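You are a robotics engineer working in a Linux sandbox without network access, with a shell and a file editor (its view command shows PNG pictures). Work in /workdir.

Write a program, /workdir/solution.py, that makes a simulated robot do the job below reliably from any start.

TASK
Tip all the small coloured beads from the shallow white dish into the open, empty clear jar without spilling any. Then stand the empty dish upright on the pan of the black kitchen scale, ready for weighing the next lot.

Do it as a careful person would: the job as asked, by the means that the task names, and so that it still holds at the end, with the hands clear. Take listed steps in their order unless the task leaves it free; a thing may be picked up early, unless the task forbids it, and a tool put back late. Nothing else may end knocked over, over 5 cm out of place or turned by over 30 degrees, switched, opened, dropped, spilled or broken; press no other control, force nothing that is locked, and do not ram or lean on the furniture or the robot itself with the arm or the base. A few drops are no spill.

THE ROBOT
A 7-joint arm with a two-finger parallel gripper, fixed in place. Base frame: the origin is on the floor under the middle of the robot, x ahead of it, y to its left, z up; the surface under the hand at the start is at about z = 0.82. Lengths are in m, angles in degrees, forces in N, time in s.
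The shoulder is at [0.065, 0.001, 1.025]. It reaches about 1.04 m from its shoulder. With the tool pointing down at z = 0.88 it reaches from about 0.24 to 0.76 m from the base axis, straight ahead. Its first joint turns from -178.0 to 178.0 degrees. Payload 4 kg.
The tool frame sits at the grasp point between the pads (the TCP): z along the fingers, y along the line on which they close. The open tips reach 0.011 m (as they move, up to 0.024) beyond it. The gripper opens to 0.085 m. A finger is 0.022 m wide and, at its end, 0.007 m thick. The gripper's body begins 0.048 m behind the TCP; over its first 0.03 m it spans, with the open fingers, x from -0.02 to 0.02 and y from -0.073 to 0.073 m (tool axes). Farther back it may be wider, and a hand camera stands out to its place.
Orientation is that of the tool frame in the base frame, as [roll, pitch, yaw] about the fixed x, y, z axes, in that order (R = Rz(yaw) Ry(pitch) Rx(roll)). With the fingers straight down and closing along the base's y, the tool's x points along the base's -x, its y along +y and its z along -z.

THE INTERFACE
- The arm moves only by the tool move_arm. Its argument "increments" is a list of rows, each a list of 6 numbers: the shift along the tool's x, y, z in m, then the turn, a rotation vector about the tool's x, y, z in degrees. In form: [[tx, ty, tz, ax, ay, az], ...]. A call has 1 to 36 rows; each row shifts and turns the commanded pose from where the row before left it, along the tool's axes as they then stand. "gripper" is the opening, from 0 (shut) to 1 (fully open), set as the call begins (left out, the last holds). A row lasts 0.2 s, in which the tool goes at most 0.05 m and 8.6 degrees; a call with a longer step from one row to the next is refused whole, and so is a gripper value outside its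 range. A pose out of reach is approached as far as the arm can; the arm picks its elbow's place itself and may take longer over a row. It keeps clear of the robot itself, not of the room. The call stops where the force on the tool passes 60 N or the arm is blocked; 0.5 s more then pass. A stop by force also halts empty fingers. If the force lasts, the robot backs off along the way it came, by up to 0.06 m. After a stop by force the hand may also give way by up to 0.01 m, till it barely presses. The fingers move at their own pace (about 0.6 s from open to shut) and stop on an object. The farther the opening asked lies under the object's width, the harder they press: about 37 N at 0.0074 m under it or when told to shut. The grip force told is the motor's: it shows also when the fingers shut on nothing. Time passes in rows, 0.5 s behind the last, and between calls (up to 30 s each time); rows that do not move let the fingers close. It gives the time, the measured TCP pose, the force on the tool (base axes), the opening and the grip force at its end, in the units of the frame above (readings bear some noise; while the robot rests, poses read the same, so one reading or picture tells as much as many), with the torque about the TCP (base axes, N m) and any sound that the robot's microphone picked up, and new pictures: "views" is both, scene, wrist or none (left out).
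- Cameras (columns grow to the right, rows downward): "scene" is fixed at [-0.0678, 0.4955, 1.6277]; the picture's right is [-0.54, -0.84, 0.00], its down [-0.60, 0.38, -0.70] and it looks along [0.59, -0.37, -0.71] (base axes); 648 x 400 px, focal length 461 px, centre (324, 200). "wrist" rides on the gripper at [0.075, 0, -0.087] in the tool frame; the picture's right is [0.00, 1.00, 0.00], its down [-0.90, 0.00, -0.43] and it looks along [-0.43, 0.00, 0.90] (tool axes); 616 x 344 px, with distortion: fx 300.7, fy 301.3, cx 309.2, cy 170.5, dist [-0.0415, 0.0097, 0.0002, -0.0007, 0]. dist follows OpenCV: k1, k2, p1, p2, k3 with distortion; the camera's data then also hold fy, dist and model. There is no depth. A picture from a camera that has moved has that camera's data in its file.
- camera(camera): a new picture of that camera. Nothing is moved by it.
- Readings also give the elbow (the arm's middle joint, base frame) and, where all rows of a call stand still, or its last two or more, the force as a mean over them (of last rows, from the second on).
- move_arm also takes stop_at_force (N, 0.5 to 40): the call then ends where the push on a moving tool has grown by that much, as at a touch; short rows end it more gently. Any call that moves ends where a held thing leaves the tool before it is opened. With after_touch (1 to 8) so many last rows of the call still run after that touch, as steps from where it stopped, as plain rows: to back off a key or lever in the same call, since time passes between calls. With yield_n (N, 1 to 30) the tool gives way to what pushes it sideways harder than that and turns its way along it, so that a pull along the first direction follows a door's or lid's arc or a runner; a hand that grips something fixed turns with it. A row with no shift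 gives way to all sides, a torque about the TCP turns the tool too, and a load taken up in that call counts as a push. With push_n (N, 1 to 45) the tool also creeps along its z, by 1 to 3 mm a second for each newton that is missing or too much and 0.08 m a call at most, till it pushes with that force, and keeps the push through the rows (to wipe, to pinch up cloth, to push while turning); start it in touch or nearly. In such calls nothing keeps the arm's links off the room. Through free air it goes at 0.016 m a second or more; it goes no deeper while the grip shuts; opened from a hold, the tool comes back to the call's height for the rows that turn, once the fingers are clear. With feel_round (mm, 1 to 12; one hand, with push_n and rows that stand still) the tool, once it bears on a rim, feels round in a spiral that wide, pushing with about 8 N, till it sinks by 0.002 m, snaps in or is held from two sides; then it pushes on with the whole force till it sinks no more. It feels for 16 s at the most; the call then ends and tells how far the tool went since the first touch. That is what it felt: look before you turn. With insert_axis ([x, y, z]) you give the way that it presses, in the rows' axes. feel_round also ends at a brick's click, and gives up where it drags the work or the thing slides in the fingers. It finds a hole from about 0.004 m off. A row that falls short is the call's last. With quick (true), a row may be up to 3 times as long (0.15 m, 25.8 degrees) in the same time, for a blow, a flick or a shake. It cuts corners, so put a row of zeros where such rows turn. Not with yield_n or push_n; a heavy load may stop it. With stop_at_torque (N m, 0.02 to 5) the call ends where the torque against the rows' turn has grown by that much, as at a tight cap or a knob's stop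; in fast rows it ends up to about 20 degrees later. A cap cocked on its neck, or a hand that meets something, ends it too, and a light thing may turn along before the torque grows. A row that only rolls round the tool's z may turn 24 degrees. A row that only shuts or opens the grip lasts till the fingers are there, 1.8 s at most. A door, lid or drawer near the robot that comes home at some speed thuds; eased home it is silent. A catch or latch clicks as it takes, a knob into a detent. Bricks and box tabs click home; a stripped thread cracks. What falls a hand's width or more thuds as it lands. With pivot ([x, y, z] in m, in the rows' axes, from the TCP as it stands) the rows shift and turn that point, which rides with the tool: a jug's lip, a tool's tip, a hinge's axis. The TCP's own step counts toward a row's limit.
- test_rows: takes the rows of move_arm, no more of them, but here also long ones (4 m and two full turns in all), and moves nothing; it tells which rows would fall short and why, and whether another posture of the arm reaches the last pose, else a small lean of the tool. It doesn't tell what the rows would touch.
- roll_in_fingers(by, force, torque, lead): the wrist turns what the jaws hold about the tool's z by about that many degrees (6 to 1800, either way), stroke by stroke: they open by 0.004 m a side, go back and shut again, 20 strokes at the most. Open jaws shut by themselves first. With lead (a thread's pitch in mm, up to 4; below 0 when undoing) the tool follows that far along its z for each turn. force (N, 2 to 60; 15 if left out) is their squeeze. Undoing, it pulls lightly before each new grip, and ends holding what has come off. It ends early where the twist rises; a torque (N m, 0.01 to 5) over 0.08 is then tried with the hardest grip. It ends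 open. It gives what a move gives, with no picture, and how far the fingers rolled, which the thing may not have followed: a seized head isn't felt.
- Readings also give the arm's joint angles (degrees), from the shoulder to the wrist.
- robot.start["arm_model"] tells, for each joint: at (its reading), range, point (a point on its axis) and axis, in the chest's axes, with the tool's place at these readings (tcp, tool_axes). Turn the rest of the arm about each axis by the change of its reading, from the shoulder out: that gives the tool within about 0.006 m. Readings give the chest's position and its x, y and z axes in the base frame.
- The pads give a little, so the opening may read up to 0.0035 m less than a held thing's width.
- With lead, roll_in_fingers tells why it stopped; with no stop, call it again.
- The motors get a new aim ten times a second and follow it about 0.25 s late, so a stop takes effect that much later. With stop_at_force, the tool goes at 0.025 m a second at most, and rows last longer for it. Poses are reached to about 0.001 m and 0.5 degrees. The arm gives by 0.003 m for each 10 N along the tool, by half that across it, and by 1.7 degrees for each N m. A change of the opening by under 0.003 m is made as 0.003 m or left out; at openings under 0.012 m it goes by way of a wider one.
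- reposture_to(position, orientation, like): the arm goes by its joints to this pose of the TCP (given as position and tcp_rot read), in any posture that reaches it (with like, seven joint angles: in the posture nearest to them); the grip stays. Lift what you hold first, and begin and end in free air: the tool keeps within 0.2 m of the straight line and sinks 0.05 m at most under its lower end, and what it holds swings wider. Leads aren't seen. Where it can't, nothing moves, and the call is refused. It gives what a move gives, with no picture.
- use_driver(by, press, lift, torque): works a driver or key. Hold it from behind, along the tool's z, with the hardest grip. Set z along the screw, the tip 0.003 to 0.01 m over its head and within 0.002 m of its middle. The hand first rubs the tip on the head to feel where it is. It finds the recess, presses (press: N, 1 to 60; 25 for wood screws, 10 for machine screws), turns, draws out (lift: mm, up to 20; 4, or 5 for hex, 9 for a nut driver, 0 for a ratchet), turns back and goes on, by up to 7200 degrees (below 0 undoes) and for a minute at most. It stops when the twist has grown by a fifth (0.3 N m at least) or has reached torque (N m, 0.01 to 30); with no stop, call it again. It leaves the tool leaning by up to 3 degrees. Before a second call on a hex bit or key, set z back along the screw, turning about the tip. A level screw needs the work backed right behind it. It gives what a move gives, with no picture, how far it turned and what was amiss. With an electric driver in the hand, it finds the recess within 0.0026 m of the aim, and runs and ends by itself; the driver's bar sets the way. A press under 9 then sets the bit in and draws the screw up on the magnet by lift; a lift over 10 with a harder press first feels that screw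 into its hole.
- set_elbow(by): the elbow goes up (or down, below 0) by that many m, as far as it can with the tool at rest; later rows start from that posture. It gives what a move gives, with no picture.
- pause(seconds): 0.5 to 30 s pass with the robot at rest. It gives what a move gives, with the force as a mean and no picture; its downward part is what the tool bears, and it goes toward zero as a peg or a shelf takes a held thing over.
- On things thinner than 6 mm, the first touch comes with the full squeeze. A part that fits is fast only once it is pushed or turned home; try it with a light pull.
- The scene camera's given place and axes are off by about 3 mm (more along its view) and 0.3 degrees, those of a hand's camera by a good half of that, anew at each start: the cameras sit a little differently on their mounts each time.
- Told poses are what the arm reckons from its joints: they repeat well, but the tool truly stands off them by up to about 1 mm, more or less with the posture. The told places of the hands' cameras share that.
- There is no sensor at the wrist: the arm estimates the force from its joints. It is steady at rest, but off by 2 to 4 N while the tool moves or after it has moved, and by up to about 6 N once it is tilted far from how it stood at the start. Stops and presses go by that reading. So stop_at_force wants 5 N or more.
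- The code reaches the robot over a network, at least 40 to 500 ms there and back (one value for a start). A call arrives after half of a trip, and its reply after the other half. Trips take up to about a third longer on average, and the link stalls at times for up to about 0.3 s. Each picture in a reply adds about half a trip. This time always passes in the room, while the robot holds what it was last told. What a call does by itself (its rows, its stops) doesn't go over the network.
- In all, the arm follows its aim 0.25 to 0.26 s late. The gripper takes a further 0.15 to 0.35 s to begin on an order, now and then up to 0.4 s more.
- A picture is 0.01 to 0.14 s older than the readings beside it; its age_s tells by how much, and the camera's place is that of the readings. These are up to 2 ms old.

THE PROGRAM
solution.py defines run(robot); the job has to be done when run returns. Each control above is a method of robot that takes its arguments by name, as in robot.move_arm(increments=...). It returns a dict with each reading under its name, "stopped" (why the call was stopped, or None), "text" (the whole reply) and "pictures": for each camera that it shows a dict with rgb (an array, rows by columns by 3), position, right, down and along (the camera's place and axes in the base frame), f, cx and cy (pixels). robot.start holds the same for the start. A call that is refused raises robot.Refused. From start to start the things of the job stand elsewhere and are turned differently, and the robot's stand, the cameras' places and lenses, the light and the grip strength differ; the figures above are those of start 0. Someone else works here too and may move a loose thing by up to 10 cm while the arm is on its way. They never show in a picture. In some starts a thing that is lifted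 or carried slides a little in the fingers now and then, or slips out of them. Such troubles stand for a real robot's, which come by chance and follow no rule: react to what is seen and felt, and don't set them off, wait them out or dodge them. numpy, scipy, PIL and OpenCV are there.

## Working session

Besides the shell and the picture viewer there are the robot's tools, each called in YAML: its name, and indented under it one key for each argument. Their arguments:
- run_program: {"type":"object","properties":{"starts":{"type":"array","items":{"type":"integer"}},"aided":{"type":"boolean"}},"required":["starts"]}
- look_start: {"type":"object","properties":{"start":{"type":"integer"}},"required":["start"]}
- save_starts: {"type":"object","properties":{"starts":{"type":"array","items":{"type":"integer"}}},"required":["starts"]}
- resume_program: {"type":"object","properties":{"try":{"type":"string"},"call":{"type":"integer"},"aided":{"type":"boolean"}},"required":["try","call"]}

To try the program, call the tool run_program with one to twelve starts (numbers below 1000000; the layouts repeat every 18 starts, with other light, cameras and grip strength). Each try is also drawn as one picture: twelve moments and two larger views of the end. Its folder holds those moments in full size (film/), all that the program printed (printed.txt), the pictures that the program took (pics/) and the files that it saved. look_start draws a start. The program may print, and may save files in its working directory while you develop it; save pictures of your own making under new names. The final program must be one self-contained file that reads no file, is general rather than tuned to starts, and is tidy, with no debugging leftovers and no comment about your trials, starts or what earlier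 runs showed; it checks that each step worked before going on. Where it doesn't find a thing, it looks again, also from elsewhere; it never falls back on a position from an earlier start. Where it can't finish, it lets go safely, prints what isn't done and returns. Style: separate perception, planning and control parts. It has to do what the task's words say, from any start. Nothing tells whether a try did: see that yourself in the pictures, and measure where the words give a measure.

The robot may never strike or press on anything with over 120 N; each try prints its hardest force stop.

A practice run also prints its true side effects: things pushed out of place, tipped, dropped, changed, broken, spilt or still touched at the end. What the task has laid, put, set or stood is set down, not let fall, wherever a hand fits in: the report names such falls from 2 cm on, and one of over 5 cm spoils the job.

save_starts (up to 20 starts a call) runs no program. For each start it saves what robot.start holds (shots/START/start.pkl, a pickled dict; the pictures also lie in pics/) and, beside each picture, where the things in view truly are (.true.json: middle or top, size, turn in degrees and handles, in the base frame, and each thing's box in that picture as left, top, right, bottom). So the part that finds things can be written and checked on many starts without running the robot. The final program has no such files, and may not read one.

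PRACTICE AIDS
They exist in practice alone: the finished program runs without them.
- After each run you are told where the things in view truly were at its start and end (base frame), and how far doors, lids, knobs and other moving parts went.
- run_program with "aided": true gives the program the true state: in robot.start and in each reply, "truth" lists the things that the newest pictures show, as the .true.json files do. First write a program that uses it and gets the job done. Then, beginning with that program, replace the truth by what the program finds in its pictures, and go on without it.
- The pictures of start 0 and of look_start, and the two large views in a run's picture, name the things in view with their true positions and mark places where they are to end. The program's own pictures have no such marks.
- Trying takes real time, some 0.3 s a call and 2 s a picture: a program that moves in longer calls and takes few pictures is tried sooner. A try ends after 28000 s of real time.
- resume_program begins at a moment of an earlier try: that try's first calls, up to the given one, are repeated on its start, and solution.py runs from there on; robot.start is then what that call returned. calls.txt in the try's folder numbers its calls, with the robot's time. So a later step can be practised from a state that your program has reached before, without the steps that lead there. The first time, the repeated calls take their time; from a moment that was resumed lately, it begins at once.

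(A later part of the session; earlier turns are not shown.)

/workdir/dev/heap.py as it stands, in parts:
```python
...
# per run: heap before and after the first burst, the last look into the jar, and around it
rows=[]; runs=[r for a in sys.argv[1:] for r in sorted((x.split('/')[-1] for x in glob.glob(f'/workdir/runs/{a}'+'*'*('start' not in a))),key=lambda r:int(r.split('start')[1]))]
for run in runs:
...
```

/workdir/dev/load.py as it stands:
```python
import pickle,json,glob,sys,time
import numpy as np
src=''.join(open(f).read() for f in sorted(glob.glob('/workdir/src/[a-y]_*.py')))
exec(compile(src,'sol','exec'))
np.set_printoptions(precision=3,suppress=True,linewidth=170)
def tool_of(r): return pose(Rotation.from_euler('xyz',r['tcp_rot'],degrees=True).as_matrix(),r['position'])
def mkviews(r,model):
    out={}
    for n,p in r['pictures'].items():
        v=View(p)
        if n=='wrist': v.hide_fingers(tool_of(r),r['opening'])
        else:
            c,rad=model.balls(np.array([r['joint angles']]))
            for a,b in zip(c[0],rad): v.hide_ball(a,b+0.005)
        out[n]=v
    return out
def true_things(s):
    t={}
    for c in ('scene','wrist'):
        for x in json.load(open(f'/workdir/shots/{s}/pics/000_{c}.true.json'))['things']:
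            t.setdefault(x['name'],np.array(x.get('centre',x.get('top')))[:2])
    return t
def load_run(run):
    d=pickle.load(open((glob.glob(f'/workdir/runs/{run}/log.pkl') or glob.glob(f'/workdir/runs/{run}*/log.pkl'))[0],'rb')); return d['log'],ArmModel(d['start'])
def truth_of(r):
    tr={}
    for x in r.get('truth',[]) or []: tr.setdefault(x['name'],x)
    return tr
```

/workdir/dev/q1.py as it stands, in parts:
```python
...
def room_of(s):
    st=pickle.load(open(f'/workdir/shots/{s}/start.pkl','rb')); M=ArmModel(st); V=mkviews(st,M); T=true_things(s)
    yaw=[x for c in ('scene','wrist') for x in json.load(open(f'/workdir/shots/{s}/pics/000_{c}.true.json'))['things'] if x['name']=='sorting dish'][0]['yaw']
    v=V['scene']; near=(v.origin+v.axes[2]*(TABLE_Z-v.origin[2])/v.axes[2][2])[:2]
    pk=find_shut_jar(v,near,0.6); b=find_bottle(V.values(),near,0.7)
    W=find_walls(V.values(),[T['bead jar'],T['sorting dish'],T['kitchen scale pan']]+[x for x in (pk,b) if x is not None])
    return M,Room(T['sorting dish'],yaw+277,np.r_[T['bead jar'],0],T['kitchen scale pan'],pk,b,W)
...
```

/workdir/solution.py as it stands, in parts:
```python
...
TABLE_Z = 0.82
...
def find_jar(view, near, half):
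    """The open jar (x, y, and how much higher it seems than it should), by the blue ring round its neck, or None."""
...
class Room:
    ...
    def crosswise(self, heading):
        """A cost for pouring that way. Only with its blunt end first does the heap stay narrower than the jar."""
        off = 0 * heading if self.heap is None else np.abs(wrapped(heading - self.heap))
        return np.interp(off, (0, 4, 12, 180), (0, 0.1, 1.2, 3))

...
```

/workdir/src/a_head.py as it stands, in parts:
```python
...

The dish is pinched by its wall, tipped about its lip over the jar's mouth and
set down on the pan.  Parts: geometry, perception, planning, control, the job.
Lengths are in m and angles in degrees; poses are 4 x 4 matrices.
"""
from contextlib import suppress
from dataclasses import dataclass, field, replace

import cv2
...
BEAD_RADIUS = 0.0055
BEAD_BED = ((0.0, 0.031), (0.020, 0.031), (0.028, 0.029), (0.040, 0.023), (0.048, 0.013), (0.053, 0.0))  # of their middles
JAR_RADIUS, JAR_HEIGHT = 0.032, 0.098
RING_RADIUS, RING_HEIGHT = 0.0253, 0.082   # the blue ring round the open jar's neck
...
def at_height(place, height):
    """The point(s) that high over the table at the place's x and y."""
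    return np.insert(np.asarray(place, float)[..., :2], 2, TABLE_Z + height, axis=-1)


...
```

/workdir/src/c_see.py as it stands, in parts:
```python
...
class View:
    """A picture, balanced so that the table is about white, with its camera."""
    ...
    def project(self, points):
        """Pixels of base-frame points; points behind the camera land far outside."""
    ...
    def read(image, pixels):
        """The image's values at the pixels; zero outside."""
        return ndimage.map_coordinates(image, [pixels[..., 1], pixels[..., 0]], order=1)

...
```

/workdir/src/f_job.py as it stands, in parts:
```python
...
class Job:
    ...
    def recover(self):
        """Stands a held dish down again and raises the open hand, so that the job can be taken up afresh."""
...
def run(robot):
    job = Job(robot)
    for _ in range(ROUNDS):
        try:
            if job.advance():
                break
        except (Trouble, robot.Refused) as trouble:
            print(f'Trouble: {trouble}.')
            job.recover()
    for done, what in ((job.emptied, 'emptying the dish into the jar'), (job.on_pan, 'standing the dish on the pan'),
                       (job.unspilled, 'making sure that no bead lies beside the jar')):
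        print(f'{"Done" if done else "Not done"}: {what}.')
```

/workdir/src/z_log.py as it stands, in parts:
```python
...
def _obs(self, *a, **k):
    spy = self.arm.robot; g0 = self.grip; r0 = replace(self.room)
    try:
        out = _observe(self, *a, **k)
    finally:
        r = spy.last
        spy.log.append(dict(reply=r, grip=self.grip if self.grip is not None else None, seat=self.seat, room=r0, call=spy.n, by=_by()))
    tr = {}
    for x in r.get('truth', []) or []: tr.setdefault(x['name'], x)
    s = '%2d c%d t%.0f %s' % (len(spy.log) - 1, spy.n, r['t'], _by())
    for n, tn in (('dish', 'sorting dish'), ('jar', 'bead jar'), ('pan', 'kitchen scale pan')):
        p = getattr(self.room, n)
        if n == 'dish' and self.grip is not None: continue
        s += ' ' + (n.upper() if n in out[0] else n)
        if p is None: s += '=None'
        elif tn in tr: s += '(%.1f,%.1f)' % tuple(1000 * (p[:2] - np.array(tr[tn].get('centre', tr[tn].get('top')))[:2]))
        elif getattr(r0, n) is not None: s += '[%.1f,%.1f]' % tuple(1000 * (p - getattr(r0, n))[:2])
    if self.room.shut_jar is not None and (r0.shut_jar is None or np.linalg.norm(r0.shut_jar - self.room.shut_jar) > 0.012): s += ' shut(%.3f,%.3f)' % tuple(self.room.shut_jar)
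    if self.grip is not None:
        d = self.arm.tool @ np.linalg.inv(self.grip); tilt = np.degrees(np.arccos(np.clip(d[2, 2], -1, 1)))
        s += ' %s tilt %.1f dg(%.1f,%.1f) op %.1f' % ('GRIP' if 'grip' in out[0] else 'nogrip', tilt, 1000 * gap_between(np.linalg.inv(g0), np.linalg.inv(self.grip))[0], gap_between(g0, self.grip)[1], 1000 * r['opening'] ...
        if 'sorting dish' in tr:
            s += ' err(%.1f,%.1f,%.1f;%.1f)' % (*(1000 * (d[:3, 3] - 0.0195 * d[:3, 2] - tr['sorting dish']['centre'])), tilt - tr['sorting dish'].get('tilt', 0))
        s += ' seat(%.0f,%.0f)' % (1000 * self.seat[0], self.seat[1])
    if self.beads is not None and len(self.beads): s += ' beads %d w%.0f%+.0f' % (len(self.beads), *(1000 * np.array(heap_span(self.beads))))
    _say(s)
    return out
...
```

View /workdir/m.png

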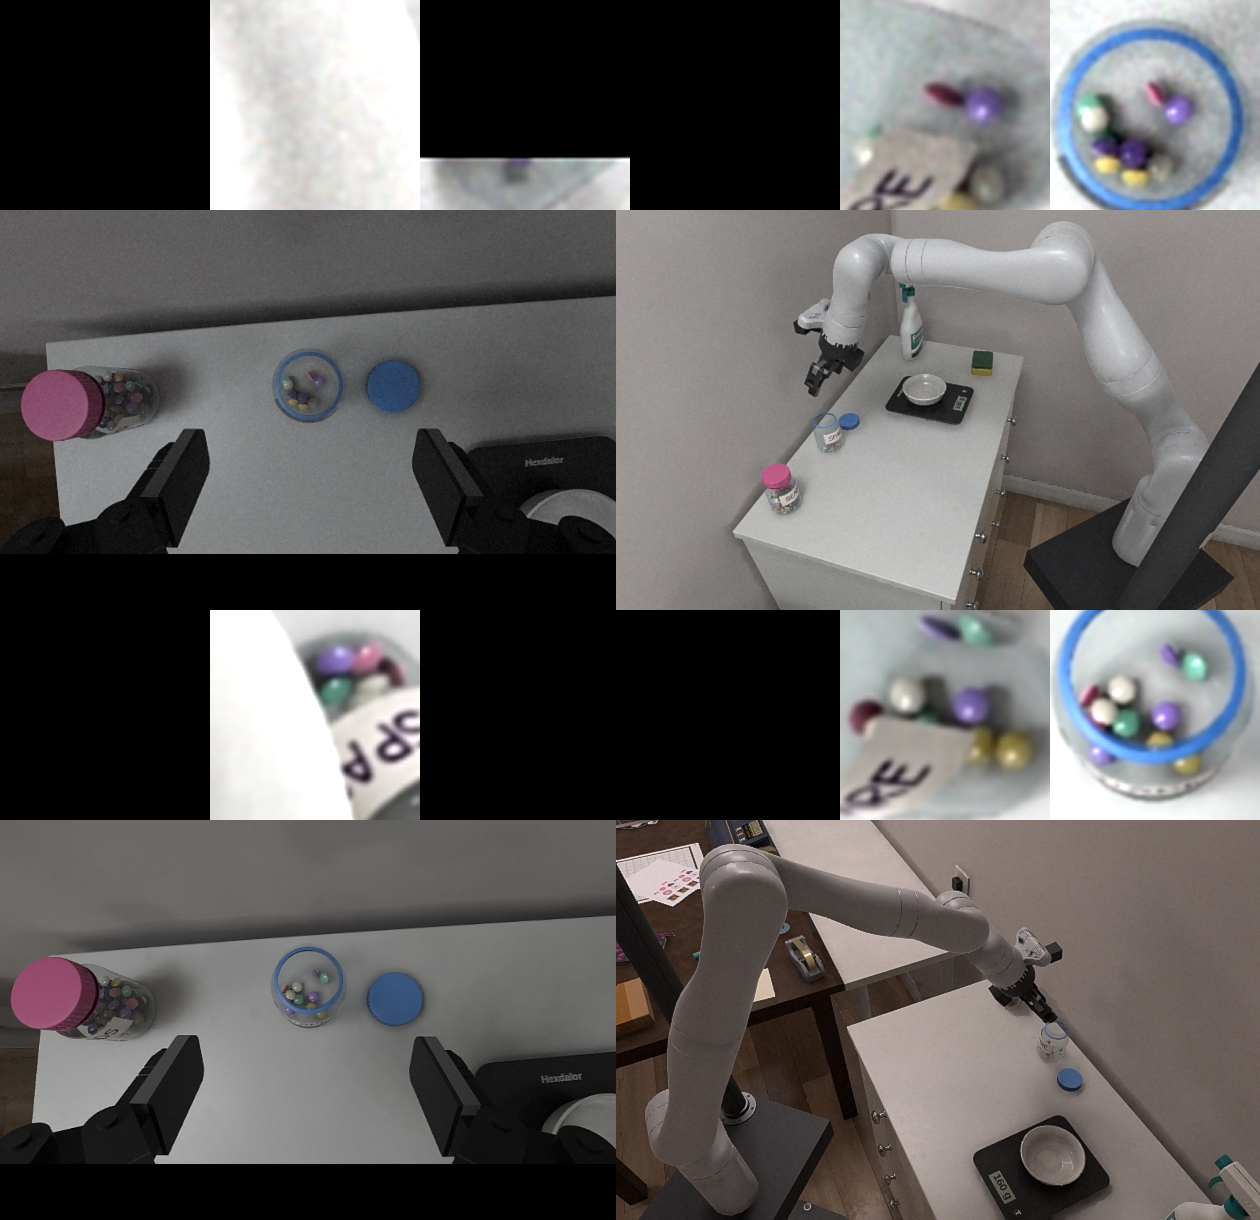

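```bash
cd /workdir && ls runs/021_start4/film && cat > dev/jarviews.py <<'E'
exec(open('/workdir/dev/load.py').read())
run=sys.argv[1]; L,M=load_run(run); rows=[]
for cam in ('wrist','scene'):
  row=[]
  for e in L[int(sys.argv[2]):]:
    r=e['reply']; j=e['room']['jar']
    if cam not in r['pictures']: continue
    v=View(r['pictures'][cam]); p=v.project(at_height(j,0.01)); k=0.045*v.focal[0]/np.linalg.norm(v.origin-at_height(j,0.01))
    if not (0<p[0]<616 and 0<p[1]<344): continue
    g=np.linspace(-k,k,260).astype(np.float32); X,Y=np.meshgrid(g+np.float32(p[0]),g+np.float32(p[1]))
    row.append(np.clip((cv2.remap(v.rgb[...,::-1].astype(np.float32),X,Y,cv2.INTER_CUBIC))**0.7*230,0,255).astype(np.uint8))
  rows+=row[-(10 if cam=='wrist' else 2):]
while len(rows)%6: rows.append(np.zeros_like(rows[0]))
cv2.imwrite('/workdir/m.png',np.vstack([np.hstack(rows[k:k+6]) for k in range(0,len(rows),6)]))
E
python dev/jarviews.py 021_start4 11 2>/dev/null
```

```text
00_0s.png
01_17s.png
02_32s.png
03_47s.png
04_58s.png
05_70s.png
06_86s.png
07_102s.png
08_116s.png
09_130s.png
10_148s.png
11_159s.png
```

View /workdir/m.png

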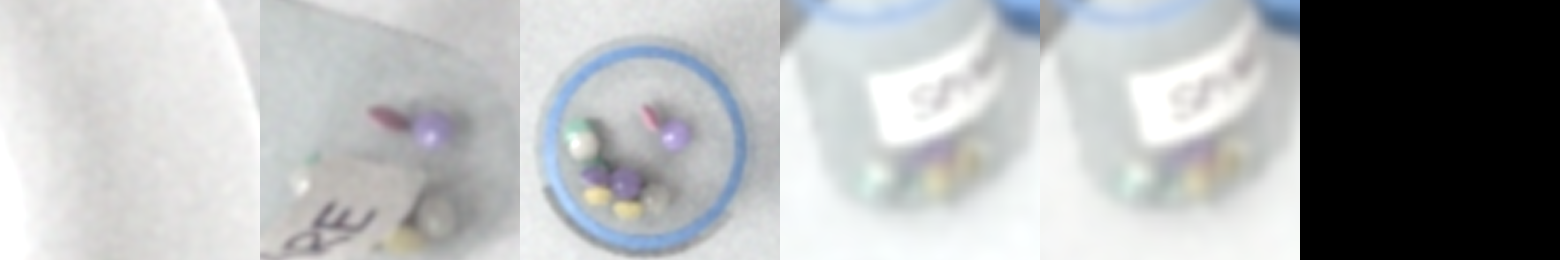

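```bash
cd /workdir && cat > dev/pourseq.py <<'E'
exec(open('/workdir/dev/load.py').read())
run=sys.argv[1]; L,M=load_run(run); row=[]
for i in map(int,sys.argv[2].split(',')):
    e=L[i]; r=e['reply']; j=e['room']['jar']; col=[]
    for cam,half in (('wrist',0.06),('scene',0.16)):
        v=View(r['pictures'][cam]); c=at_height(j,0.10 if cam=='wrist' else 0.03); p=v.project(c); k=half*v.focal[0]/np.linalg.norm(v.origin-c)
        g=np.linspace(-k,k,380).astype(np.float32); X,Y=np.meshgrid(g+np.float32(p[0]),g+np.float32(p[1]))
        col.append(np.clip((cv2.remap(v.rgb[...,::-1].astype(np.float32),X,Y,cv2.INTER_CUBIC)).clip(0)**0.9*190,0,255).astype(np.uint8))
    row.append(np.vstack(col))
cv2.imwrite('/workdir/m.png',np.hstack(row))
E
python dev/pourseq.py 021_start4 11,12,14,15 2>/dev/null
```

```text
(no output)
```

View /workdir/m.png

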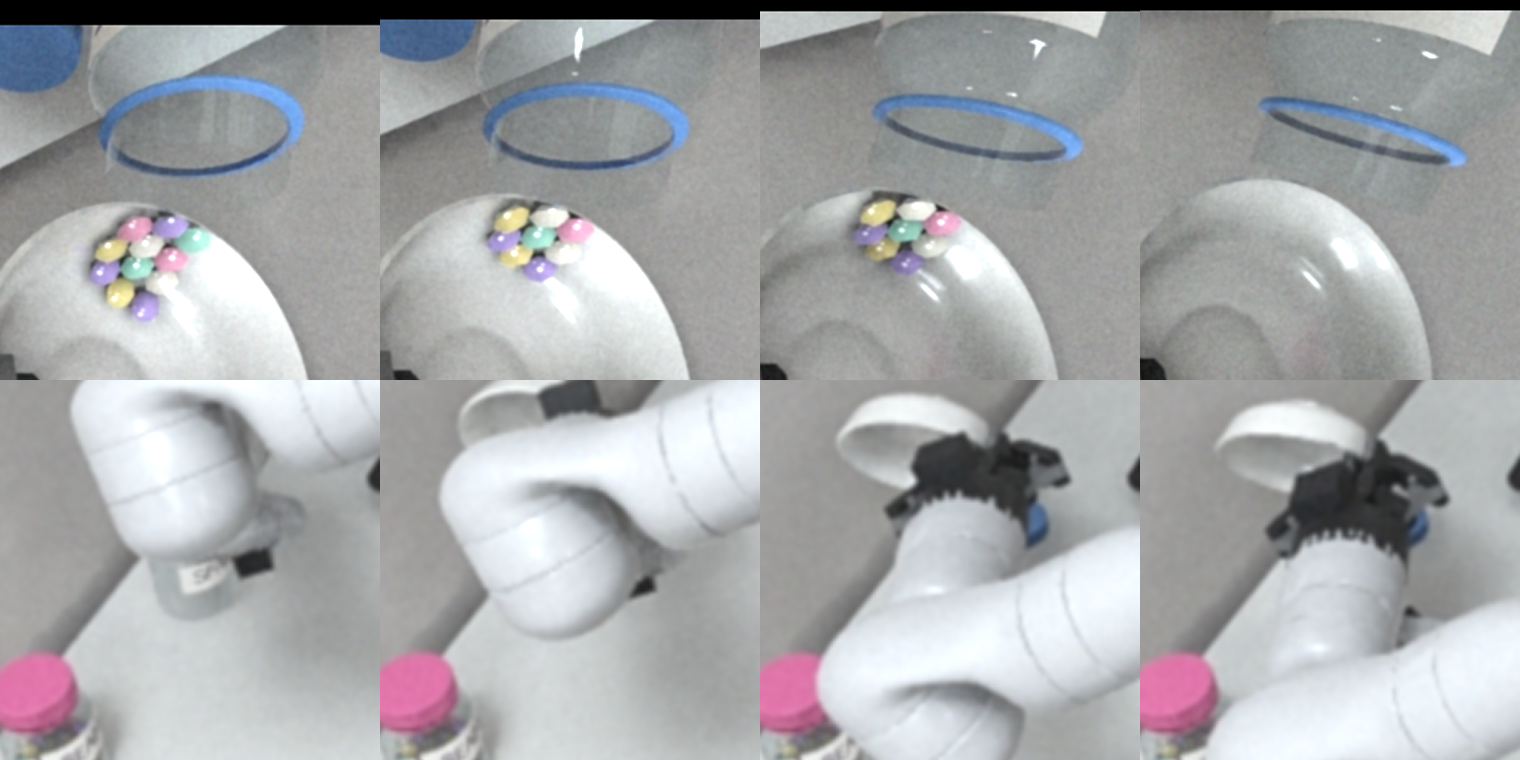

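```bash
cd /workdir && cat > dev/sat.py <<'E'
exec(open('/workdir/dev/load.py').read())
run=sys.argv[1]; L,M=load_run(run); row=[]
for i,cam,half in ((-1,'wrist',0.035),(-2,'wrist',0.04),(-1,'scene',0.04),(-3,'scene',0.04)):
    e=L[i]; r=e['reply']; j=e['room']['jar']
    v=View(r['pictures'][cam]); c=at_height(j,0.01); p=v.project(c); k=half*v.focal[0]/np.linalg.norm(v.origin-c)
    g=np.linspace(-k,k,390).astype(np.float32); X,Y=np.meshgrid(g+np.float32(p[0]),g+np.float32(p[1]))
    im=cv2.remap(v.rgb[...,::-1].astype(np.float32),X,Y,cv2.INTER_CUBIC).clip(0.01); m=im.mean(2,keepdims=True)
    row.append(np.clip(m**0.5*(im/m)**2*190,0,255).astype(np.uint8))
cv2.imwrite('/workdir/m.png',np.hstack(row))
E
python dev/sat.py 021_start4 2>/dev/null; cat runs/021_start4/calls.txt | sed -n 30,45p | cut -c1-200
```

```text
30 85.2 s move_arm
31 86.0 s move_arm
32 90.8 s move_arm
33 91.6 s move_arm
34 96.1 s move_arm
35 96.9 s move_arm
36 101.6 s move_arm
37 102.4 s move_arm
38 108.8 s move_arm
39 109.7 s move_arm
40 115.5 s move_arm
41 116.3 s move_arm
42 122.2 s move_arm
43 128.8 s move_arm
44 129.6 s move_arm
45 131.4 s move_arm
```

View /workdir/m.png

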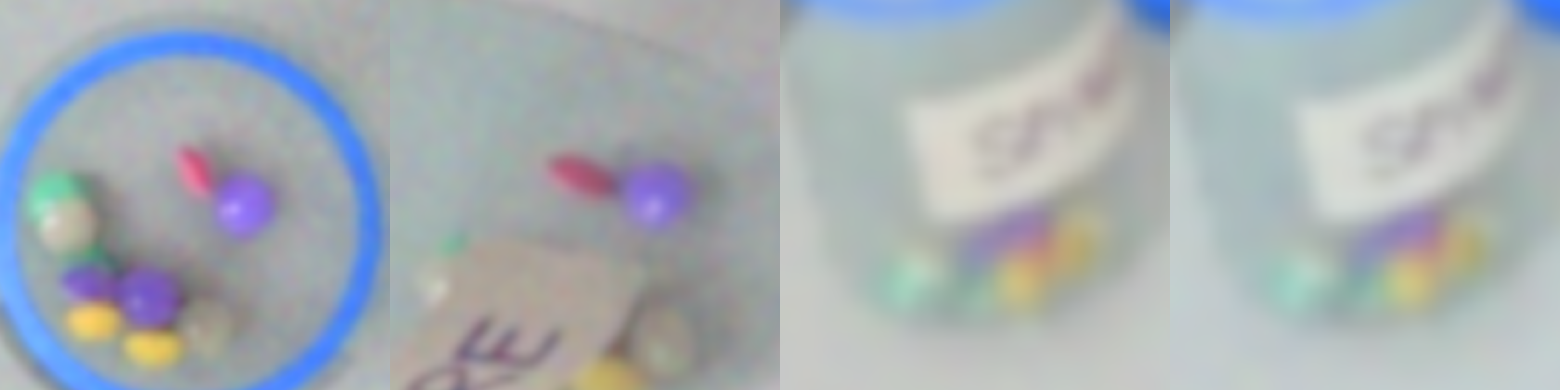

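save_starts:
  starts: [731901,58222,904417,316558,222039,645120,487771,999983,130457,871236,560019,73348,409662,288815,954404,617793,345670,802251,191914,526087]

```text
shots/731901: start.pkl, pics/000_scene.true.json, pics/000_wrist.true.json
shots/58222: start.pkl, pics/000_scene.true.json, pics/000_wrist.true.json
shots/904417: start.pkl, pics/000_scene.true.json, pics/000_wrist.true.json
shots/316558: start.pkl, pics/000_scene.true.json, pics/000_wrist.true.json
shots/222039: start.pkl, pics/000_scene.true.json, pics/000_wrist.true.json
shots/645120: start.pkl, pics/000_scene.true.json, pics/000_wrist.true.json
shots/487771: start.pkl, pics/000_scene.true.json, pics/000_wrist.true.json
shots/999983: start.pkl, pics/000_scene.true.json, pics/000_wrist.true.json
shots/130457: start.pkl, pics/000_scene.true.json, pics/000_wrist.true.json
shots/871236: start.pkl, pics/000_scene.true.json, pics/000_wrist.true.json
shots/560019: start.pkl, pics/000_scene.true.json, pics/000_wrist.true.json
shots/73348: start.pkl, pics/000_scene.true.json, pics/000_wrist.true.json
shots/409662: start.pkl, pics/000_scene.true.json, pics/000_wrist.true.json
shots/288815: start.pkl, pics/000_scene.true.json, pics/000_wrist.true.json
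shots/954404: start.pkl, pics/000_scene.true.json, pics/000_wrist.true.json
shots/617793: start.pkl, pics/000_scene.true.json, pics/000_wrist.true.json
shots/345670: start.pkl, pics/000_scene.true.json, pics/000_wrist.true.json
shots/802251: start.pkl, pics/000_scene.true.json, pics/000_wrist.true.json
shots/191914: start.pkl, pics/000_scene.true.json, pics/000_wrist.true.json
shots/526087: start.pkl, pics/000_scene.true.json, pics/000_wrist.true.json
```

```bash
cd /workdir && cat dev/load.py; ls shots | head -80
```

```text
import pickle,json,glob,sys,time
import numpy as np
src=''.join(open(f).read() for f in sorted(glob.glob('/workdir/src/[a-y]_*.py')))
exec(compile(src,'sol','exec'))
np.set_printoptions(precision=3,suppress=True,linewidth=170)
def tool_of(r): return pose(Rotation.from_euler('xyz',r['tcp_rot'],degrees=True).as_matrix(),r['position'])
def mkviews(r,model):
    out={}
    for n,p in r['pictures'].items():
        v=View(p)
        if n=='wrist': v.hide_fingers(tool_of(r),r['opening'])
        else:
            c,rad=model.balls(np.array([r['joint angles']]))
            for a,b in zip(c[0],rad): v.hide_ball(a,b+0.005)
        out[n]=v
    return out
def true_things(s):
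    t={}
    for c in ('scene','wrist'):
        for x in json.load(open(f'/workdir/shots/{s}/pics/000_{c}.true.json'))['things']:
            t.setdefault(x['name'],np.array(x.get('centre',x.get('top')))[:2])
    return t
def load_run(run):
    d=pickle.load(open((glob.glob(f'/workdir/runs/{run}/log.pkl') or glob.glob(f'/workdir/runs/{run}*/log.pkl'))[0],'rb')); return d['log'],ArmModel(d['start'])
def truth_of(r):
    tr={}
    for x in r.get('truth',[]) or []: tr.setdefault(x['name'],x)
    return tr
0
1
10
100
101
102
103
104
105
106
107
108
109
11
110
111
112
113
114
115
116
117
12
13
130457
14
15
16
17
191914
2
222039
288815
3
316558
345670
4
409662
487771
5
526087
560019
58222
6
617793
645120
7
731901
73348
8
802251
871236
9
904417
954404
999983
```

```bash
cd /workdir && cat > dev/fill.py <<'E'
exec(open('/workdir/dev/load.py').read())
S=[731901, 58222, 904417, 316558, 222039, 645120, 487771, 999983, 130457, 871236, 560019, 73348, 409662, 288815, 954404, 617793, 345670, 802251, 191914, 526087]
T=[]
for s in S:
    st=pickle.load(open(f'/workdir/shots/{s}/start.pkl','rb')); t=true_things(s); d=t.get('sorting dish')
    best=None
    for cam in ('wrist','scene'):
        v=View(st['pictures'][cam])
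        if d is None: continue
        c=at_height(d,0.01); p=v.project(c); h,w=v.grey.shape
        if 30<p[0]<w-30 and 30<p[1]<h-30 and best is None: best=(v,c,p,cam)
    im=np.zeros((200,200,3),np.uint8)
    if best:
        v,c,p,cam=best; k=0.06*v.focal[0]/np.linalg.norm(v.origin-c)
        g=np.linspace(-k,k,200).astype(np.float32); X,Y=np.meshgrid(g+np.float32(p[0]),g+np.float32(p[1]))
        im=np.clip(cv2.remap(v.rgb[...,::-1].astype(np.float32),X,Y,cv2.INTER_CUBIC)*200,0,255).astype(np.uint8).copy()
    cv2.putText(im,f'{s} L{s%18}',(2,14),0,0.5,(0,0,255),1); T.append(im)
    print(s,s%18,sorted(t))  if s==S[0] else None
cv2.imwrite('/workdir/m.png',np.vstack([np.hstack(T[k:k+7]+[np.zeros_like(T[0])]*(7-len(T[k:k+7]))) for k in range(0,20,7)]))
E
python dev/fill.py
```

```text
731901 3 ['bead jar', 'kitchen scale pan', 'kitchen scale tare button', 'sorting dish']
```

View /workdir/m.png

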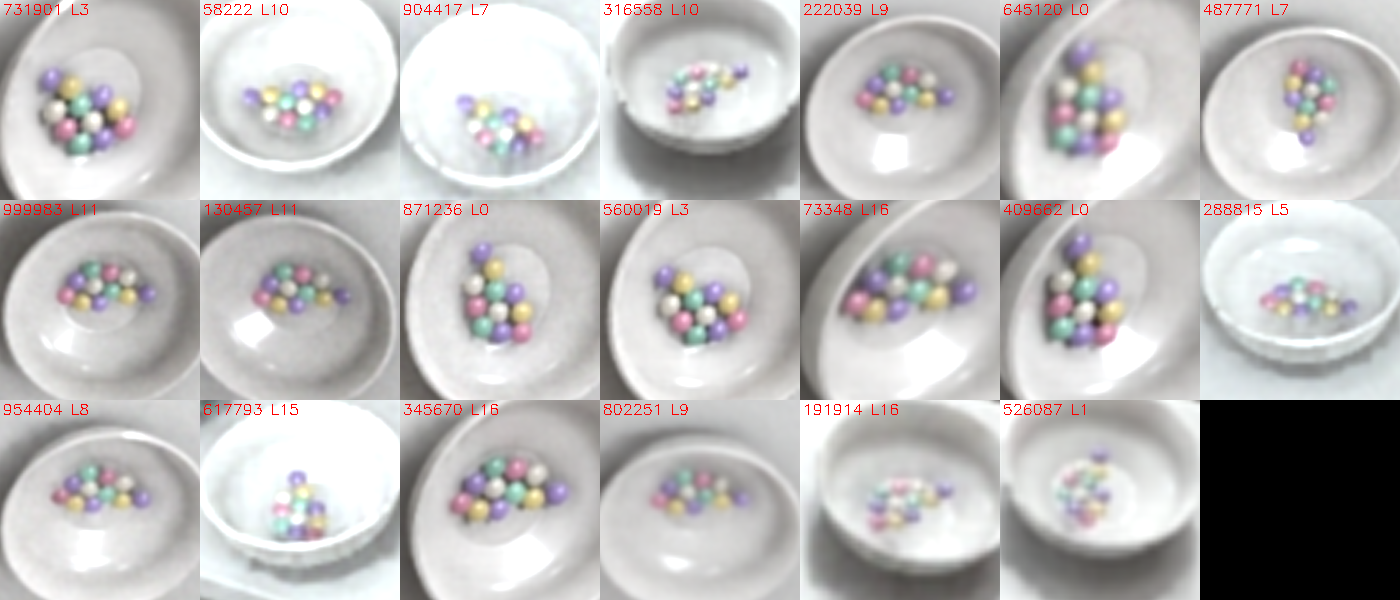

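```bash
cd /workdir && python - <<'E'
import re
def sub(f,a,b):
    s=open(f).read(); assert s.count(a)==1,(f,a,s.count(a)); open(f,'w').write(s.replace(a,b))
sub('src/a_head.py','''The dish is pinched by its wall, tipped about its lip over the jar's mouth and
set down on the pan.  Parts: geometry, perception, planning, control, the job.
Lengths are in m and angles in degrees; poses are 4 x 4 matrices.
''','''The dish is pinched by its wall, tipped about its lip over the jar's mouth and
set down on the pan.  The mouth is hardly wider than the heap of beads, so the
dish is first turned where it stands if the heap would arrive crosswise.

Parts: geometry, perception, planning, control, the job.
Lengths are in m and angles in degrees; poses are 4 x 4 matrices.
''')
sub('src/a_head.py','''BEAD_BED = ((0.0, 0.031), (0.020, 0.031), (0.028, 0.029), (0.040, 0.023), (0.048, 0.013), (0.053, 0.0))  # of their middles
''','''BEAD_BED = ((0.0, 0.031), (0.020, 0.031), (0.028, 0.029),   # radius and depth at which the beads' middles
            (0.040, 0.023), (0.048, 0.013), (0.053, 0.0))   # lie in the dish
''')
sub('src/f_job.py','''            job.recover()
    for done, what in ((job.emptied, 'emptying the dish into the jar'), (job.on_pan, 'standing the dish on the pan'),
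                       (job.unspilled, 'making sure that no bead lies beside the jar')):
''','''            job.recover()
    else:
        job.recover()
    for done, what in ((job.emptied, 'emptying the dish into the jar'),
                       (job.on_pan, 'standing the dish on the pan'),
                       (job.unspilled, 'making sure that no bead lies beside the jar')):
''')
E
cat src/[a-y]_*.py > solution.py
awk 'length>120{print FILENAME": "FNR": "length}' solution.py
python -m pyflakes solution.py 2>&1 | head; python -m pycodestyle --max-line-length=120 solution.py 2>&1 | head
python - <<'E'
import ast,collections,re
src=open('/workdir/solution.py').read(); t=ast.parse(src)
names=collections.Counter(re.findall(r'[A-Za-z_]\w*',src))
defs=set()
for n in ast.walk(t):
    if isinstance(n,(ast.FunctionDef,ast.ClassDef)): defs.add(n.name)
    if isinstance(n,ast.Name) and isinstance(n.ctx,ast.Store): defs.add(n.id)
    if isinstance(n,ast.Attribute) and isinstance(n.ctx,ast.Store): defs.add(n.attr)
    if isinstance(n,ast.alias): defs.add(n.asname or n.name)
print([d for d in defs if names[d]<2])
for f in ast.walk(t):
    if isinstance(f,ast.FunctionDef):
        st={n.id for n in ast.walk(f) if isinstance(n,ast.Name) and isinstance(n.ctx,ast.Store)}|{a.arg for a in f.args.args}
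        ld={n.id for n in ast.walk(f) if isinstance(n,ast.Name) and isinstance(n.ctx,ast.Load)}
        if st-ld-{'self','_'}: print(f.name,st-ld)
print(len(src.splitlines()), [i for i,m in enumerate(re.finditer(r'\n{4,}',src))], [src[:m.start()].count('\n') for m in re.finditer(r'\n{4,}',src)])
E
grep -n -B3 '^# ====' solution.py | cat -A | cut -c1-90 | head -40; cat runs/021_start4/pics/$(ls runs/021_start4/pics | grep wrist.json | tail -1)
```

```text
python3.13: No module named pyflakes
python3.13: No module named pycodestyle
[]
response {'normals'}
response {'along'}
1308 [0, 1] [143, 604]
50-    """A step of the job did not work."""$
51-$
52-$
53:# ============================================================== geometry$
--$
206-        points = self.forward(joints)[1]$
207-        return points[:, 1:2] + np.linspace(0.2, 1, 9)[:, None] * (points[:, 3:4] - po
208-$
209:# ============================================================ perception$
--$
606-$
607-$
608-$
609:# ============================================================== planning$
--$
881-    return trial.let_go(holding(down, grip)).options(heading)$
882-$
883-$
884:# =============================================================== control$
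--$
972-        return views$
973-$
974-$
975:# =============================================================== the job$
{"position": [0.604, 0.513, 1.1412], "right": [0.648, -0.7616, -0.0063], "down": [-0.7617, -0.648, -0.002], "along": [-0.0025, 0.0062, -1.0], "f": 300.7, "cx": 309.2, "cy": 170.5, "fy": 301.3, "dist": [-0.0415, 0.0097, 0.0002, -0.0007, 0], "model": "radial", "age_s": 0.049}
```

```bash
cd /workdir && cat > build.py <<'E'
import glob,sys
parts=[open(f).read().strip('\n') for f in sorted(glob.glob('/workdir/src/[a-%s]_*.py'%('z' if sys.argv[1:]==['dev'] else 'y')))]
open('/workdir/solution.py','w').write('\n\n\n'.join(parts)+'\n')
E
python build.py && python -c "
import re;s=open('/workdir/solution.py').read();print(len(s.splitlines()),re.findall(r'\n{4,}',s)); compile(s,'s','exec')"
cat > dev/check.py <<'E'
exec(open('/workdir/dev/load.py').read())
# clean-build runs: last look into the jar (close, wide), side view of the jar, dish on the pan
import os
def pic(f):
    d=json.load(open(f[:-4]+'.json')); d['rgb']=cv2.imread(f)[...,::-1].copy(); return View(d)
def crop(v,c,half,H,sat=1.0,g0=0.6):
    p=v.project(c); k=half*v.focal[0]/np.linalg.norm(v.origin-c)
    g=np.linspace(-k,k,H).astype(np.float32); X,Y=np.meshgrid(g+np.float32(p[0]),g+np.float32(p[1]))
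    im=cv2.remap(v.rgb[...,::-1].astype(np.float32),X,Y,cv2.INTER_CUBIC).clip(0.01); m=im.mean(2,keepdims=True)
    return np.clip(m**g0*(im/m)**sat*200,0,255).astype(np.uint8)
def hit(v,h): return (v.origin+v.axes[2]*(TABLE_Z+h-v.origin[2])/v.axes[2,2])[:2]
rows=[]; H=230
for run in [r for a in sys.argv[1:] for r in sorted(glob.glob(f'/workdir/runs/{a}'+'*'*('start' not in a)),key=lambda r:int(r.split('start')[1]))]:
    W=sorted(glob.glob(run+'/pics/*_wrist.png')); v=pic(W[-1]); u=pic(W[-2]); s=pic(W[-1].replace('wrist','scene'))
    j=find_jar(v,hit(v,0.04),0.1); j=hit(v,0.04) if j is None else j; c=at_height(j,0.008); h=H//2
    im=np.hstack([crop(v,c,0.036,H,1.4),np.vstack([crop(u,c,0.04,h,1.4),crop(s,c,0.04,h,1.8)]),np.vstack([crop(v,c,0.15,h),crop(u,at_height(hit(u,0.04),0.04),0.13,h)])]).copy()
    cv2.putText(im,run.split('/')[-1].replace('start',''),(2,12),0,0.45,(0,0,255),1); rows.append(im)
    print(run.split('/')[-1],len(W),'pictures |',open(run+'/printed.txt').read().replace('\n',' ')[:400].replace('Done: emptying the dish into the jar. Done: standing the dish on the pan. Done: making sure that no bead lies beside the jar.','ALL DONE'))
while len(rows)%3: rows.append(np.zeros_like(rows[0]))
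cv2.imwrite('/workdir/m.png',np.vstack([np.hstack(rows[k:k+3]) for k in range(0,len(rows),3)]))
E
python dev/check.py 021 2>&1 | grep -v Warn; python -c "print([(s,s%18) for s in range(360000,360000+18*41,41)])"
```

```text
1307 []
021_start4 24 pictures | ALL DONE 
021_start45 29 pictures | ALL DONE 
021_start4504 24 pictures | ALL DONE 
021_start18000 24 pictures | ALL DONE 
021_start18014 24 pictures | ALL DONE 
021_start19809 29 pictures | ALL DONE 
[(360000, 0), (360041, 5), (360082, 10), (360123, 15), (360164, 2), (360205, 7), (360246, 12), (360287, 17), (360328, 4), (360369, 9), (360410, 14), (360451, 1), (360492, 6), (360533, 11), (360574, 16), (360615, 3), (360656, 8), (360697, 13)]
```

run_program:
  starts: [360000,360041,360082,360123,360164,360205,360246,360287,360328]

```text
start 360000: the program ran to its end; ended at 178 s after 75 calls; force stops 0; side effects: none; picture: runs/023_start360000/film.png
truly, at the start (base frame, m): sorting dish middle [0.371, 0.343, 0.841], turned 115.0 degrees; bead jar middle [0.555, 0.284, 0.869], turned -128.0 degrees; kitchen scale pan top [0.637, 0.072, 0.838], turned -45.0 degrees; jar lid middle [0.454, 0.497, 0.914], turned -45.0 degrees; kitchen scale middle [0.624, 0.059, 0.829], turned -45.0 degrees
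truly, at the end (base frame, m): sorting dish middle [0.635, 0.07, 0.859], turned -166.0 degrees; bead jar middle [0.555, 0.284, 0.869], turned -128.0 degrees; kitchen scale pan top [0.637, 0.072, 0.838], turned -45.0 degrees; jar lid middle [0.657, 0.304, 0.827], turned -45.0 degrees; jar lid middle [0.454, 0.497, 0.914], turned -45.0 degrees; bead jar middle [0.454, 0.497, 0.869], turned -45.0 degrees; kitchen scale middle [0.624, 0.059, 0.829], turned -45.0 degrees; kitchen scale tare button middle [0.602, -0.041, 0.839], slid to -0.0 (shut 0.0, open 0.002); spray bottle trigger middle [0.872, 0.033, 1.045], turned to -0.0 degrees (shut 0.0, open 20.0)
truly, parts that move: kitchen scale tare button slides from 0 (shut) to 2 (open) mm: -0 at the start, -0 to -0 on the way, -0 at the end; spray bottle trigger turns from 0 (shut) to 20 (open) degrees: -0 at the start, -0 to -0 on the way, -0 at the end
Trouble: the fingers met something on their way to the wall.
Done: emptying the dish into the jar.
Done: standing the dish on the pan.
Done: making sure that no bead lies beside the jar.

start 360041: the program ran to its end; ended at 179 s after 63 calls; force stops 0; side effects: none; picture: runs/023_start360041/film.png
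truly, at the start (base frame, m): sorting dish middle [0.278, 0.359, 0.841], turned 112.0 degrees; bead jar middle [0.423, 0.224, 0.869], turned -130.0 degrees; kitchen scale pan top [0.643, 0.219, 0.838], turned -45.0 degrees; kitchen scale tare button middle [0.609, 0.107, 0.839], slid to -0.0 (shut 0.0, open 0.002); kitchen scale middle [0.631, 0.207, 0.829], turned -45.0 degrees
truly, at the end (base frame, m): sorting dish middle [0.643, 0.218, 0.859], turned 173.0 degrees; bead jar middle [0.423, 0.224, 0.869], turned -130.0 degrees; kitchen scale pan top [0.643, 0.219, 0.838], turned -45.0 degrees; kitchen scale tare button middle [0.609, 0.107, 0.839], slid to -0.0 (shut 0.0, open 0.002); kitchen scale middle [0.631, 0.207, 0.829], turned -45.0 degrees; top craft chest drawer middle [0.496, 0.214, 0.696], slid to 0.0 (shut 0.0, open 0.373); jar lid middle [0.622, 0.41, 0.827], turned -45.0 degrees; sponge middle [0.686, -0.049, 0.836]; spray bottle trigger middle [0.837, 0.139, 1.045], turned to -0.0 degrees (shut 0.0, open 20.0)
truly, parts that move: kitchen scale tare button slides from 0 (shut) to 2 (open) mm: -0 at the start, -0 to -0 on the way, -0 at the end; top craft chest drawer slides from 0 (shut) to 373 (open) mm: 0 at the start, 0 to 0 on the way, 0 at the end; spray bottle trigger turns from 0 (shut) to 20 (open) degrees: -0 at the start, -0 to -0 on the way, -0 at the end; second craft chest drawer slides from 0 (shut) to 373 (open) mm: 0 at the start, 0 to 0 on the way, 0 at the end
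Done: emptying the dish into the jar.
Done: standing the dish on the pan.
Done: making sure that no bead lies beside the jar.

start 360082: the program ran to its end; ended at 195 s after 81 calls; force stops 0; side effects: none; picture: runs/023_start360082/film.png
truly, at the start (base frame, m): sorting dish middle [0.253, 0.315, 0.841], turned -31.0 degrees; bead jar middle [0.408, 0.361, 0.869], turned -43.0 degrees; kitchen scale pan top [0.518, 0.116, 0.838], turned -45.0 degrees; jar lid middle [0.335, 0.542, 0.914], turned -45.0 degrees; bead jar middle [0.335, 0.542, 0.869], turned -45.0 degrees
truly, at the end (base frame, m): sorting dish middle [0.516, 0.115, 0.859], turned 2.0 degrees; bead jar middle [0.408, 0.361, 0.869], turned -43.0 degrees; kitchen scale pan top [0.518, 0.116, 0.838], turned -45.0 degrees; jar lid middle [0.335, 0.542, 0.914], turned -45.0 degrees; bead jar middle [0.335, 0.542, 0.869], turned -45.0 degrees; jar lid middle [0.622, 0.34, 0.827], turned -45.0 degrees; kitchen scale middle [0.505, 0.103, 0.829], turned -45.0 degrees; kitchen scale tare button middle [0.483, 0.004, 0.839], slid to -0.0 (shut 0.0, open 0.002); top craft chest drawer middle [0.496, 0.143, 0.696], slid to 0.0 (shut 0.0, open 0.373)
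truly, parts that move: kitchen scale tare button slides from 0 (shut) to 2 (open) mm: -0 at the start, -0 to -0 on the way, -0 at the end; top craft chest drawer slides from 0 (shut) to 373 (open) mm: 0 at the start, 0 to 0 on the way, 0 at the end; second craft chest drawer slides from 0 (shut) to 373 (open) mm: 0 at the start, 0 to 0 on the way, 0 at the end
Done: emptying the dish into the jar.
Done: standing the dish on the pan.
Done: making sure that no bead lies beside the jar.

start 360123: the program ran to its end; ended at 146 s after 61 calls; force stops 0; side effects: none; picture: runs/023_start360123/film.png
truly, at the start (base frame, m): sorting dish middle [0.269, 0.43, 0.841], turned -105.0 degrees; bead jar middle [0.485, 0.197, 0.869], turned -127.0 degrees; kitchen scale pan top [0.584, 0.05, 0.838], turned -45.0 degrees; jar lid middle [0.401, 0.475, 0.914], turned -45.0 degrees; kitchen scale middle [0.571, 0.037, 0.829], turned -45.0 degrees; bead jar middle [0.401, 0.475, 0.869], turned -45.0 degrees
truly, at the end (base frame, m): sorting dish middle [0.581, 0.05, 0.859], turned -150.0 degrees; bead jar middle [0.485, 0.197, 0.869], turned -127.0 degrees; kitchen scale pan top [0.584, 0.05, 0.838], turned -45.0 degrees; kitchen scale middle [0.571, 0.037, 0.829], turned -45.0 degrees; jar lid middle [0.622, 0.34, 0.827], turned -45.0 degrees; jar lid middle [0.401, 0.475, 0.914], turned -45.0 degrees; kitchen scale tare button middle [0.549, -0.063, 0.839], slid to -0.0 (shut 0.0, open 0.002); bead jar middle [0.401, 0.475, 0.869], turned -45.0 degrees; top craft chest drawer middle [0.496, 0.143, 0.696], slid to 0.0 (shut 0.0, open 0.373); spray bottle trigger middle [0.837, 0.069, 1.045], turned to -0.0 degrees (shut 0.0, open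 20.0); sponge middle [0.686, -0.12, 0.836]; spray bottle middle [0.863, 0.043, 0.955], turned -45.0 degrees
truly, parts that move: top craft chest drawer slides from 0 (shut) to 373 (open) mm: 0 at the start, 0 to 0 on the way, 0 at the end; spray bottle trigger turns from 0 (shut) to 20 (open) degrees: -0 at the start, -0 to -0 on the way, -0 at the end; kitchen scale tare button slides from 0 (shut) to 2 (open) mm: -0 at the start, -0 to -0 on the way, -0 at the end; second craft chest drawer slides from 0 (shut) to 373 (open) mm: 0 at the start, 0 to 0 on the way, 0 at the end
Done: emptying the dish into the jar.
Done: standing the dish on the pan.
Done: making sure that no bead lies beside the jar.

start 360164: the program ran to its end; ended at 189 s after 81 calls; force stops 0; side effects: none; picture: runs/023_start360164/film.png
truly, at the start (base frame, m): sorting dish middle [0.286, 0.371, 0.841], turned -36.0 degrees; bead jar middle [0.433, 0.4, 0.869], turned -19.0 degrees; kitchen scale pan top [0.554, 0.06, 0.838], turned -45.0 degrees; kitchen scale middle [0.542, 0.047, 0.829], turned -45.0 degrees; kitchen scale tare button middle [0.52, -0.053, 0.839], slid to -0.0 (shut 0.0, open 0.002); jar lid middle [0.372, 0.485, 0.914], turned -45.0 degrees; bead jar middle [0.372, 0.485, 0.869], turned -45.0 degrees
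truly, at the end (base frame, m): sorting dish middle [0.55, 0.059, 0.859], turned 3.0 degrees; bead jar middle [0.433, 0.4, 0.869], turned -19.0 degrees; jar lid middle [0.372, 0.485, 0.914], turned -45.0 degrees; bead jar middle [0.372, 0.485, 0.869], turned -45.0 degrees; jar lid middle [0.657, 0.375, 0.827], turned -45.0 degrees; top craft chest drawer middle [0.531, 0.178, 0.696], slid to 0.0 (shut 0.0, open 0.373); kitchen scale middle [0.542, 0.047, 0.829], turned -45.0 degrees
truly, parts that move: kitchen scale tare button slides from 0 (shut) to 2 (open) mm: -0 at the start, -0 to -0 on the way, -0 at the end; top craft chest drawer slides from 0 (shut) to 373 (open) mm: 0 at the start, 0 to 0 on the way, 0 at the end; spray bottle trigger turns from 0 (shut) to 20 (open) degrees: -0 at the start, -0 to -0 on the way, -0 at the end
Done: emptying the dish into the jar.
Done: standing the dish on the pan.
Done: making sure that no bead lies beside the jar.

start 360205: the program ran to its end; ended at 158 s after 62 calls; force stops 0; side effects: none; picture: runs/023_start360205/film.png
truly, at the start (base frame, m): sorting dish middle [0.251, 0.436, 0.841], turned -92.0 degrees; bead jar middle [0.435, 0.34, 0.869], turned 81.0 degrees; kitchen scale pan top [0.598, 0.107, 0.838], turned -45.0 degrees; jar lid middle [0.415, 0.532, 0.914], turned -45.0 degrees; bead jar middle [0.415, 0.532, 0.869], turned -45.0 degrees
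truly, at the end (base frame, m): sorting dish middle [0.597, 0.104, 0.859], turned 20.0 degrees; bead jar middle [0.435, 0.34, 0.869], turned 81.0 degrees; kitchen scale pan top [0.598, 0.107, 0.838], turned -45.0 degrees; jar lid middle [0.415, 0.532, 0.914], turned -45.0 degrees; bead jar middle [0.415, 0.532, 0.869], turned -45.0 degrees; jar lid middle [0.622, 0.41, 0.827], turned -45.0 degrees; kitchen scale middle [0.585, 0.094, 0.829], turned -45.0 degrees; top craft chest drawer middle [0.496, 0.213, 0.696], slid to 0.0 (shut 0.0, open 0.373)
truly, parts that move: top craft chest drawer slides from 0 (shut) to 373 (open) mm: 0 at the start, 0 to 0 on the way, 0 at the end; second craft chest drawer slides from 0 (shut) to 373 (open) mm: 0 at the start, 0 to 0 on the way, 0 at the end; spray bottle trigger turns from 0 (shut) to 20 (open) degrees: -0 at the start, -0 to -0 on the way, -0 at the end; kitchen scale tare button slides from 0 (shut) to 2 (open) mm: -0 at the start, -0 to -0 on the way, -0 at the end
Done: emptying the dish into the jar.
Done: standing the dish on the pan.
Done: making sure that no bead lies beside the jar.

start 360246: the program ran to its end; ended at 185 s after 63 calls; force stops 0; side effects: none; picture: runs/023_start360246/film.png
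truly, at the start (base frame, m): sorting dish middle [0.199, 0.412, 0.841], turned -106.0 degrees; bead jar middle [0.31, 0.253, 0.869], turned -91.0 degrees; kitchen scale pan top [0.521, 0.097, 0.838], turned -45.0 degrees; kitchen scale middle [0.508, 0.084, 0.829], turned -45.0 degrees; kitchen scale tare button middle [0.486, -0.015, 0.839], slid to -0.0 (shut 0.0, open 0.002); jar lid middle [0.338, 0.523, 0.914], turned -45.0 degrees
truly, at the end (base frame, m): sorting dish middle [0.519, 0.097, 0.859], turned -176.0 degrees; bead jar middle [0.31, 0.253, 0.869], turned -91.0 degrees; kitchen scale pan top [0.521, 0.097, 0.838], turned -45.0 degrees; jar lid middle [0.338, 0.523, 0.914], turned -45.0 degrees; kitchen scale middle [0.508, 0.084, 0.829], turned -45.0 degrees; bead jar middle [0.338, 0.523, 0.869], turned -45.0 degrees; kitchen scale tare button middle [0.486, -0.015, 0.839], slid to -0.0 (shut 0.0, open 0.002); top craft chest drawer middle [0.496, 0.214, 0.696], slid to 0.0 (shut 0.0, open 0.373); jar lid middle [0.622, 0.41, 0.827], turned -45.0 degrees
truly, parts that move: kitchen scale tare button slides from 0 (shut) to 2 (open) mm: -0 at the start, -0 to -0 on the way, -0 at the end; top craft chest drawer slides from 0 (shut) to 373 (open) mm: 0 at the start, 0 to 0 on the way, 0 at the end; spray bottle trigger turns from 0 (shut) to 20 (open) degrees: -0 at the start, -0 to -0 on the way, -0 at the end; second craft chest drawer slides from 0 (shut) to 373 (open) mm: 0 at the start, 0 to 0 on the way, 0 at the end
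Done: emptying the dish into the jar.
Done: standing the dish on the pan.
Done: making sure that no bead lies beside the jar.

start 360287: the program ran to its end; ended at 253 s after 102 calls; force stops 0; side effects: none; picture: runs/023_start360287/film.png
truly, at the start (base frame, m): sorting dish middle [0.371, 0.409, 0.841], turned -46.0 degrees; bead jar middle [0.542, 0.337, 0.869], turned -38.0 degrees; kitchen scale pan top [0.607, 0.112, 0.838], turned -45.0 degrees; kitchen scale tare button middle [0.573, 0.0, 0.839], slid to -0.0 (shut 0.0, open 0.002)
truly, at the end (base frame, m): sorting dish middle [0.607, 0.112, 0.859], turned 173.0 degrees; bead jar middle [0.542, 0.337, 0.869], turned -38.0 degrees; kitchen scale pan top [0.607, 0.112, 0.838], turned -45.0 degrees; jar lid middle [0.693, 0.41, 0.827], turned -45.0 degrees; jar lid middle [0.425, 0.538, 0.914], turned -45.0 degrees; kitchen scale middle [0.595, 0.1, 0.829], turned -45.0 degrees; bead jar middle [0.425, 0.538, 0.869], turned -45.0 degrees; top craft chest drawer middle [0.567, 0.213, 0.696], slid to 0.0 (shut 0.0, open 0.373); spray bottle trigger middle [0.907, 0.139, 1.045], turned to -0.0 degrees (shut 0.0, open 20.0)
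truly, parts that move: kitchen scale tare button slides from 0 (shut) to 2 (open) mm: -0 at the start, -0 to -0 on the way, -0 at the end; top craft chest drawer slides from 0 (shut) to 373 (open) mm: 0 at the start, 0 to 0 on the way, 0 at the end; second craft chest drawer slides from 0 (shut) to 373 (open) mm: 0 at the start, 0 to 0 on the way, 0 at the end; spray bottle trigger turns from 0 (shut) to 20 (open) degrees: -0 at the start, -0 to -0 on the way, -0 at the end
Done: emptying the dish into the jar.
Done: standing the dish on the pan.
Done: making sure that no bead lies beside the jar.

start 360328: the program ran to its end; ended at 159 s after 61 calls; force stops 0; side effects: none; picture: runs/023_start360328/film.png
truly, at the start (base frame, m): sorting dish middle [0.264, 0.431, 0.841], turned -76.0 degrees; bead jar middle [0.602, 0.514, 0.869], turned -57.0 degrees; kitchen scale pan top [0.649, 0.225, 0.838], turned -45.0 degrees
truly, at the end (base frame, m): sorting dish middle [0.654, 0.228, 0.859], turned -152.0 degrees; bead jar middle [0.602, 0.514, 0.869], turned -57.0 degrees; kitchen scale pan top [0.649, 0.225, 0.838], turned -45.0 degrees; jar lid middle [0.657, 0.446, 0.827], turned -45.0 degrees; jar lid middle [0.466, 0.651, 0.914], turned -45.0 degrees; bead jar middle [0.466, 0.651, 0.869], turned -45.0 degrees; kitchen scale middle [0.636, 0.212, 0.829], turned -45.0 degrees; top craft chest drawer middle [0.531, 0.249, 0.696], slid to 0.0 (shut 0.0, open 0.373)
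truly, parts that move: top craft chest drawer slides from 0 (shut) to 373 (open) mm: 0 at the start, 0 to 0 on the way, 0 at the end; second craft chest drawer slides from 0 (shut) to 373 (open) mm: 0 at the start, 0 to 0 on the way, 0 at the end; kitchen scale tare button slides from 0 (shut) to 2 (open) mm: -0 at the start, -0 to -0 on the way, -0 at the end; spray bottle trigger turns from 0 (shut) to 20 (open) degrees: -0 at the start, -0 to -0 on the way, -0 at the end
Done: emptying the dish into the jar.
Done: standing the dish on the pan.
Done: making sure that no bead lies beside the jar.
```

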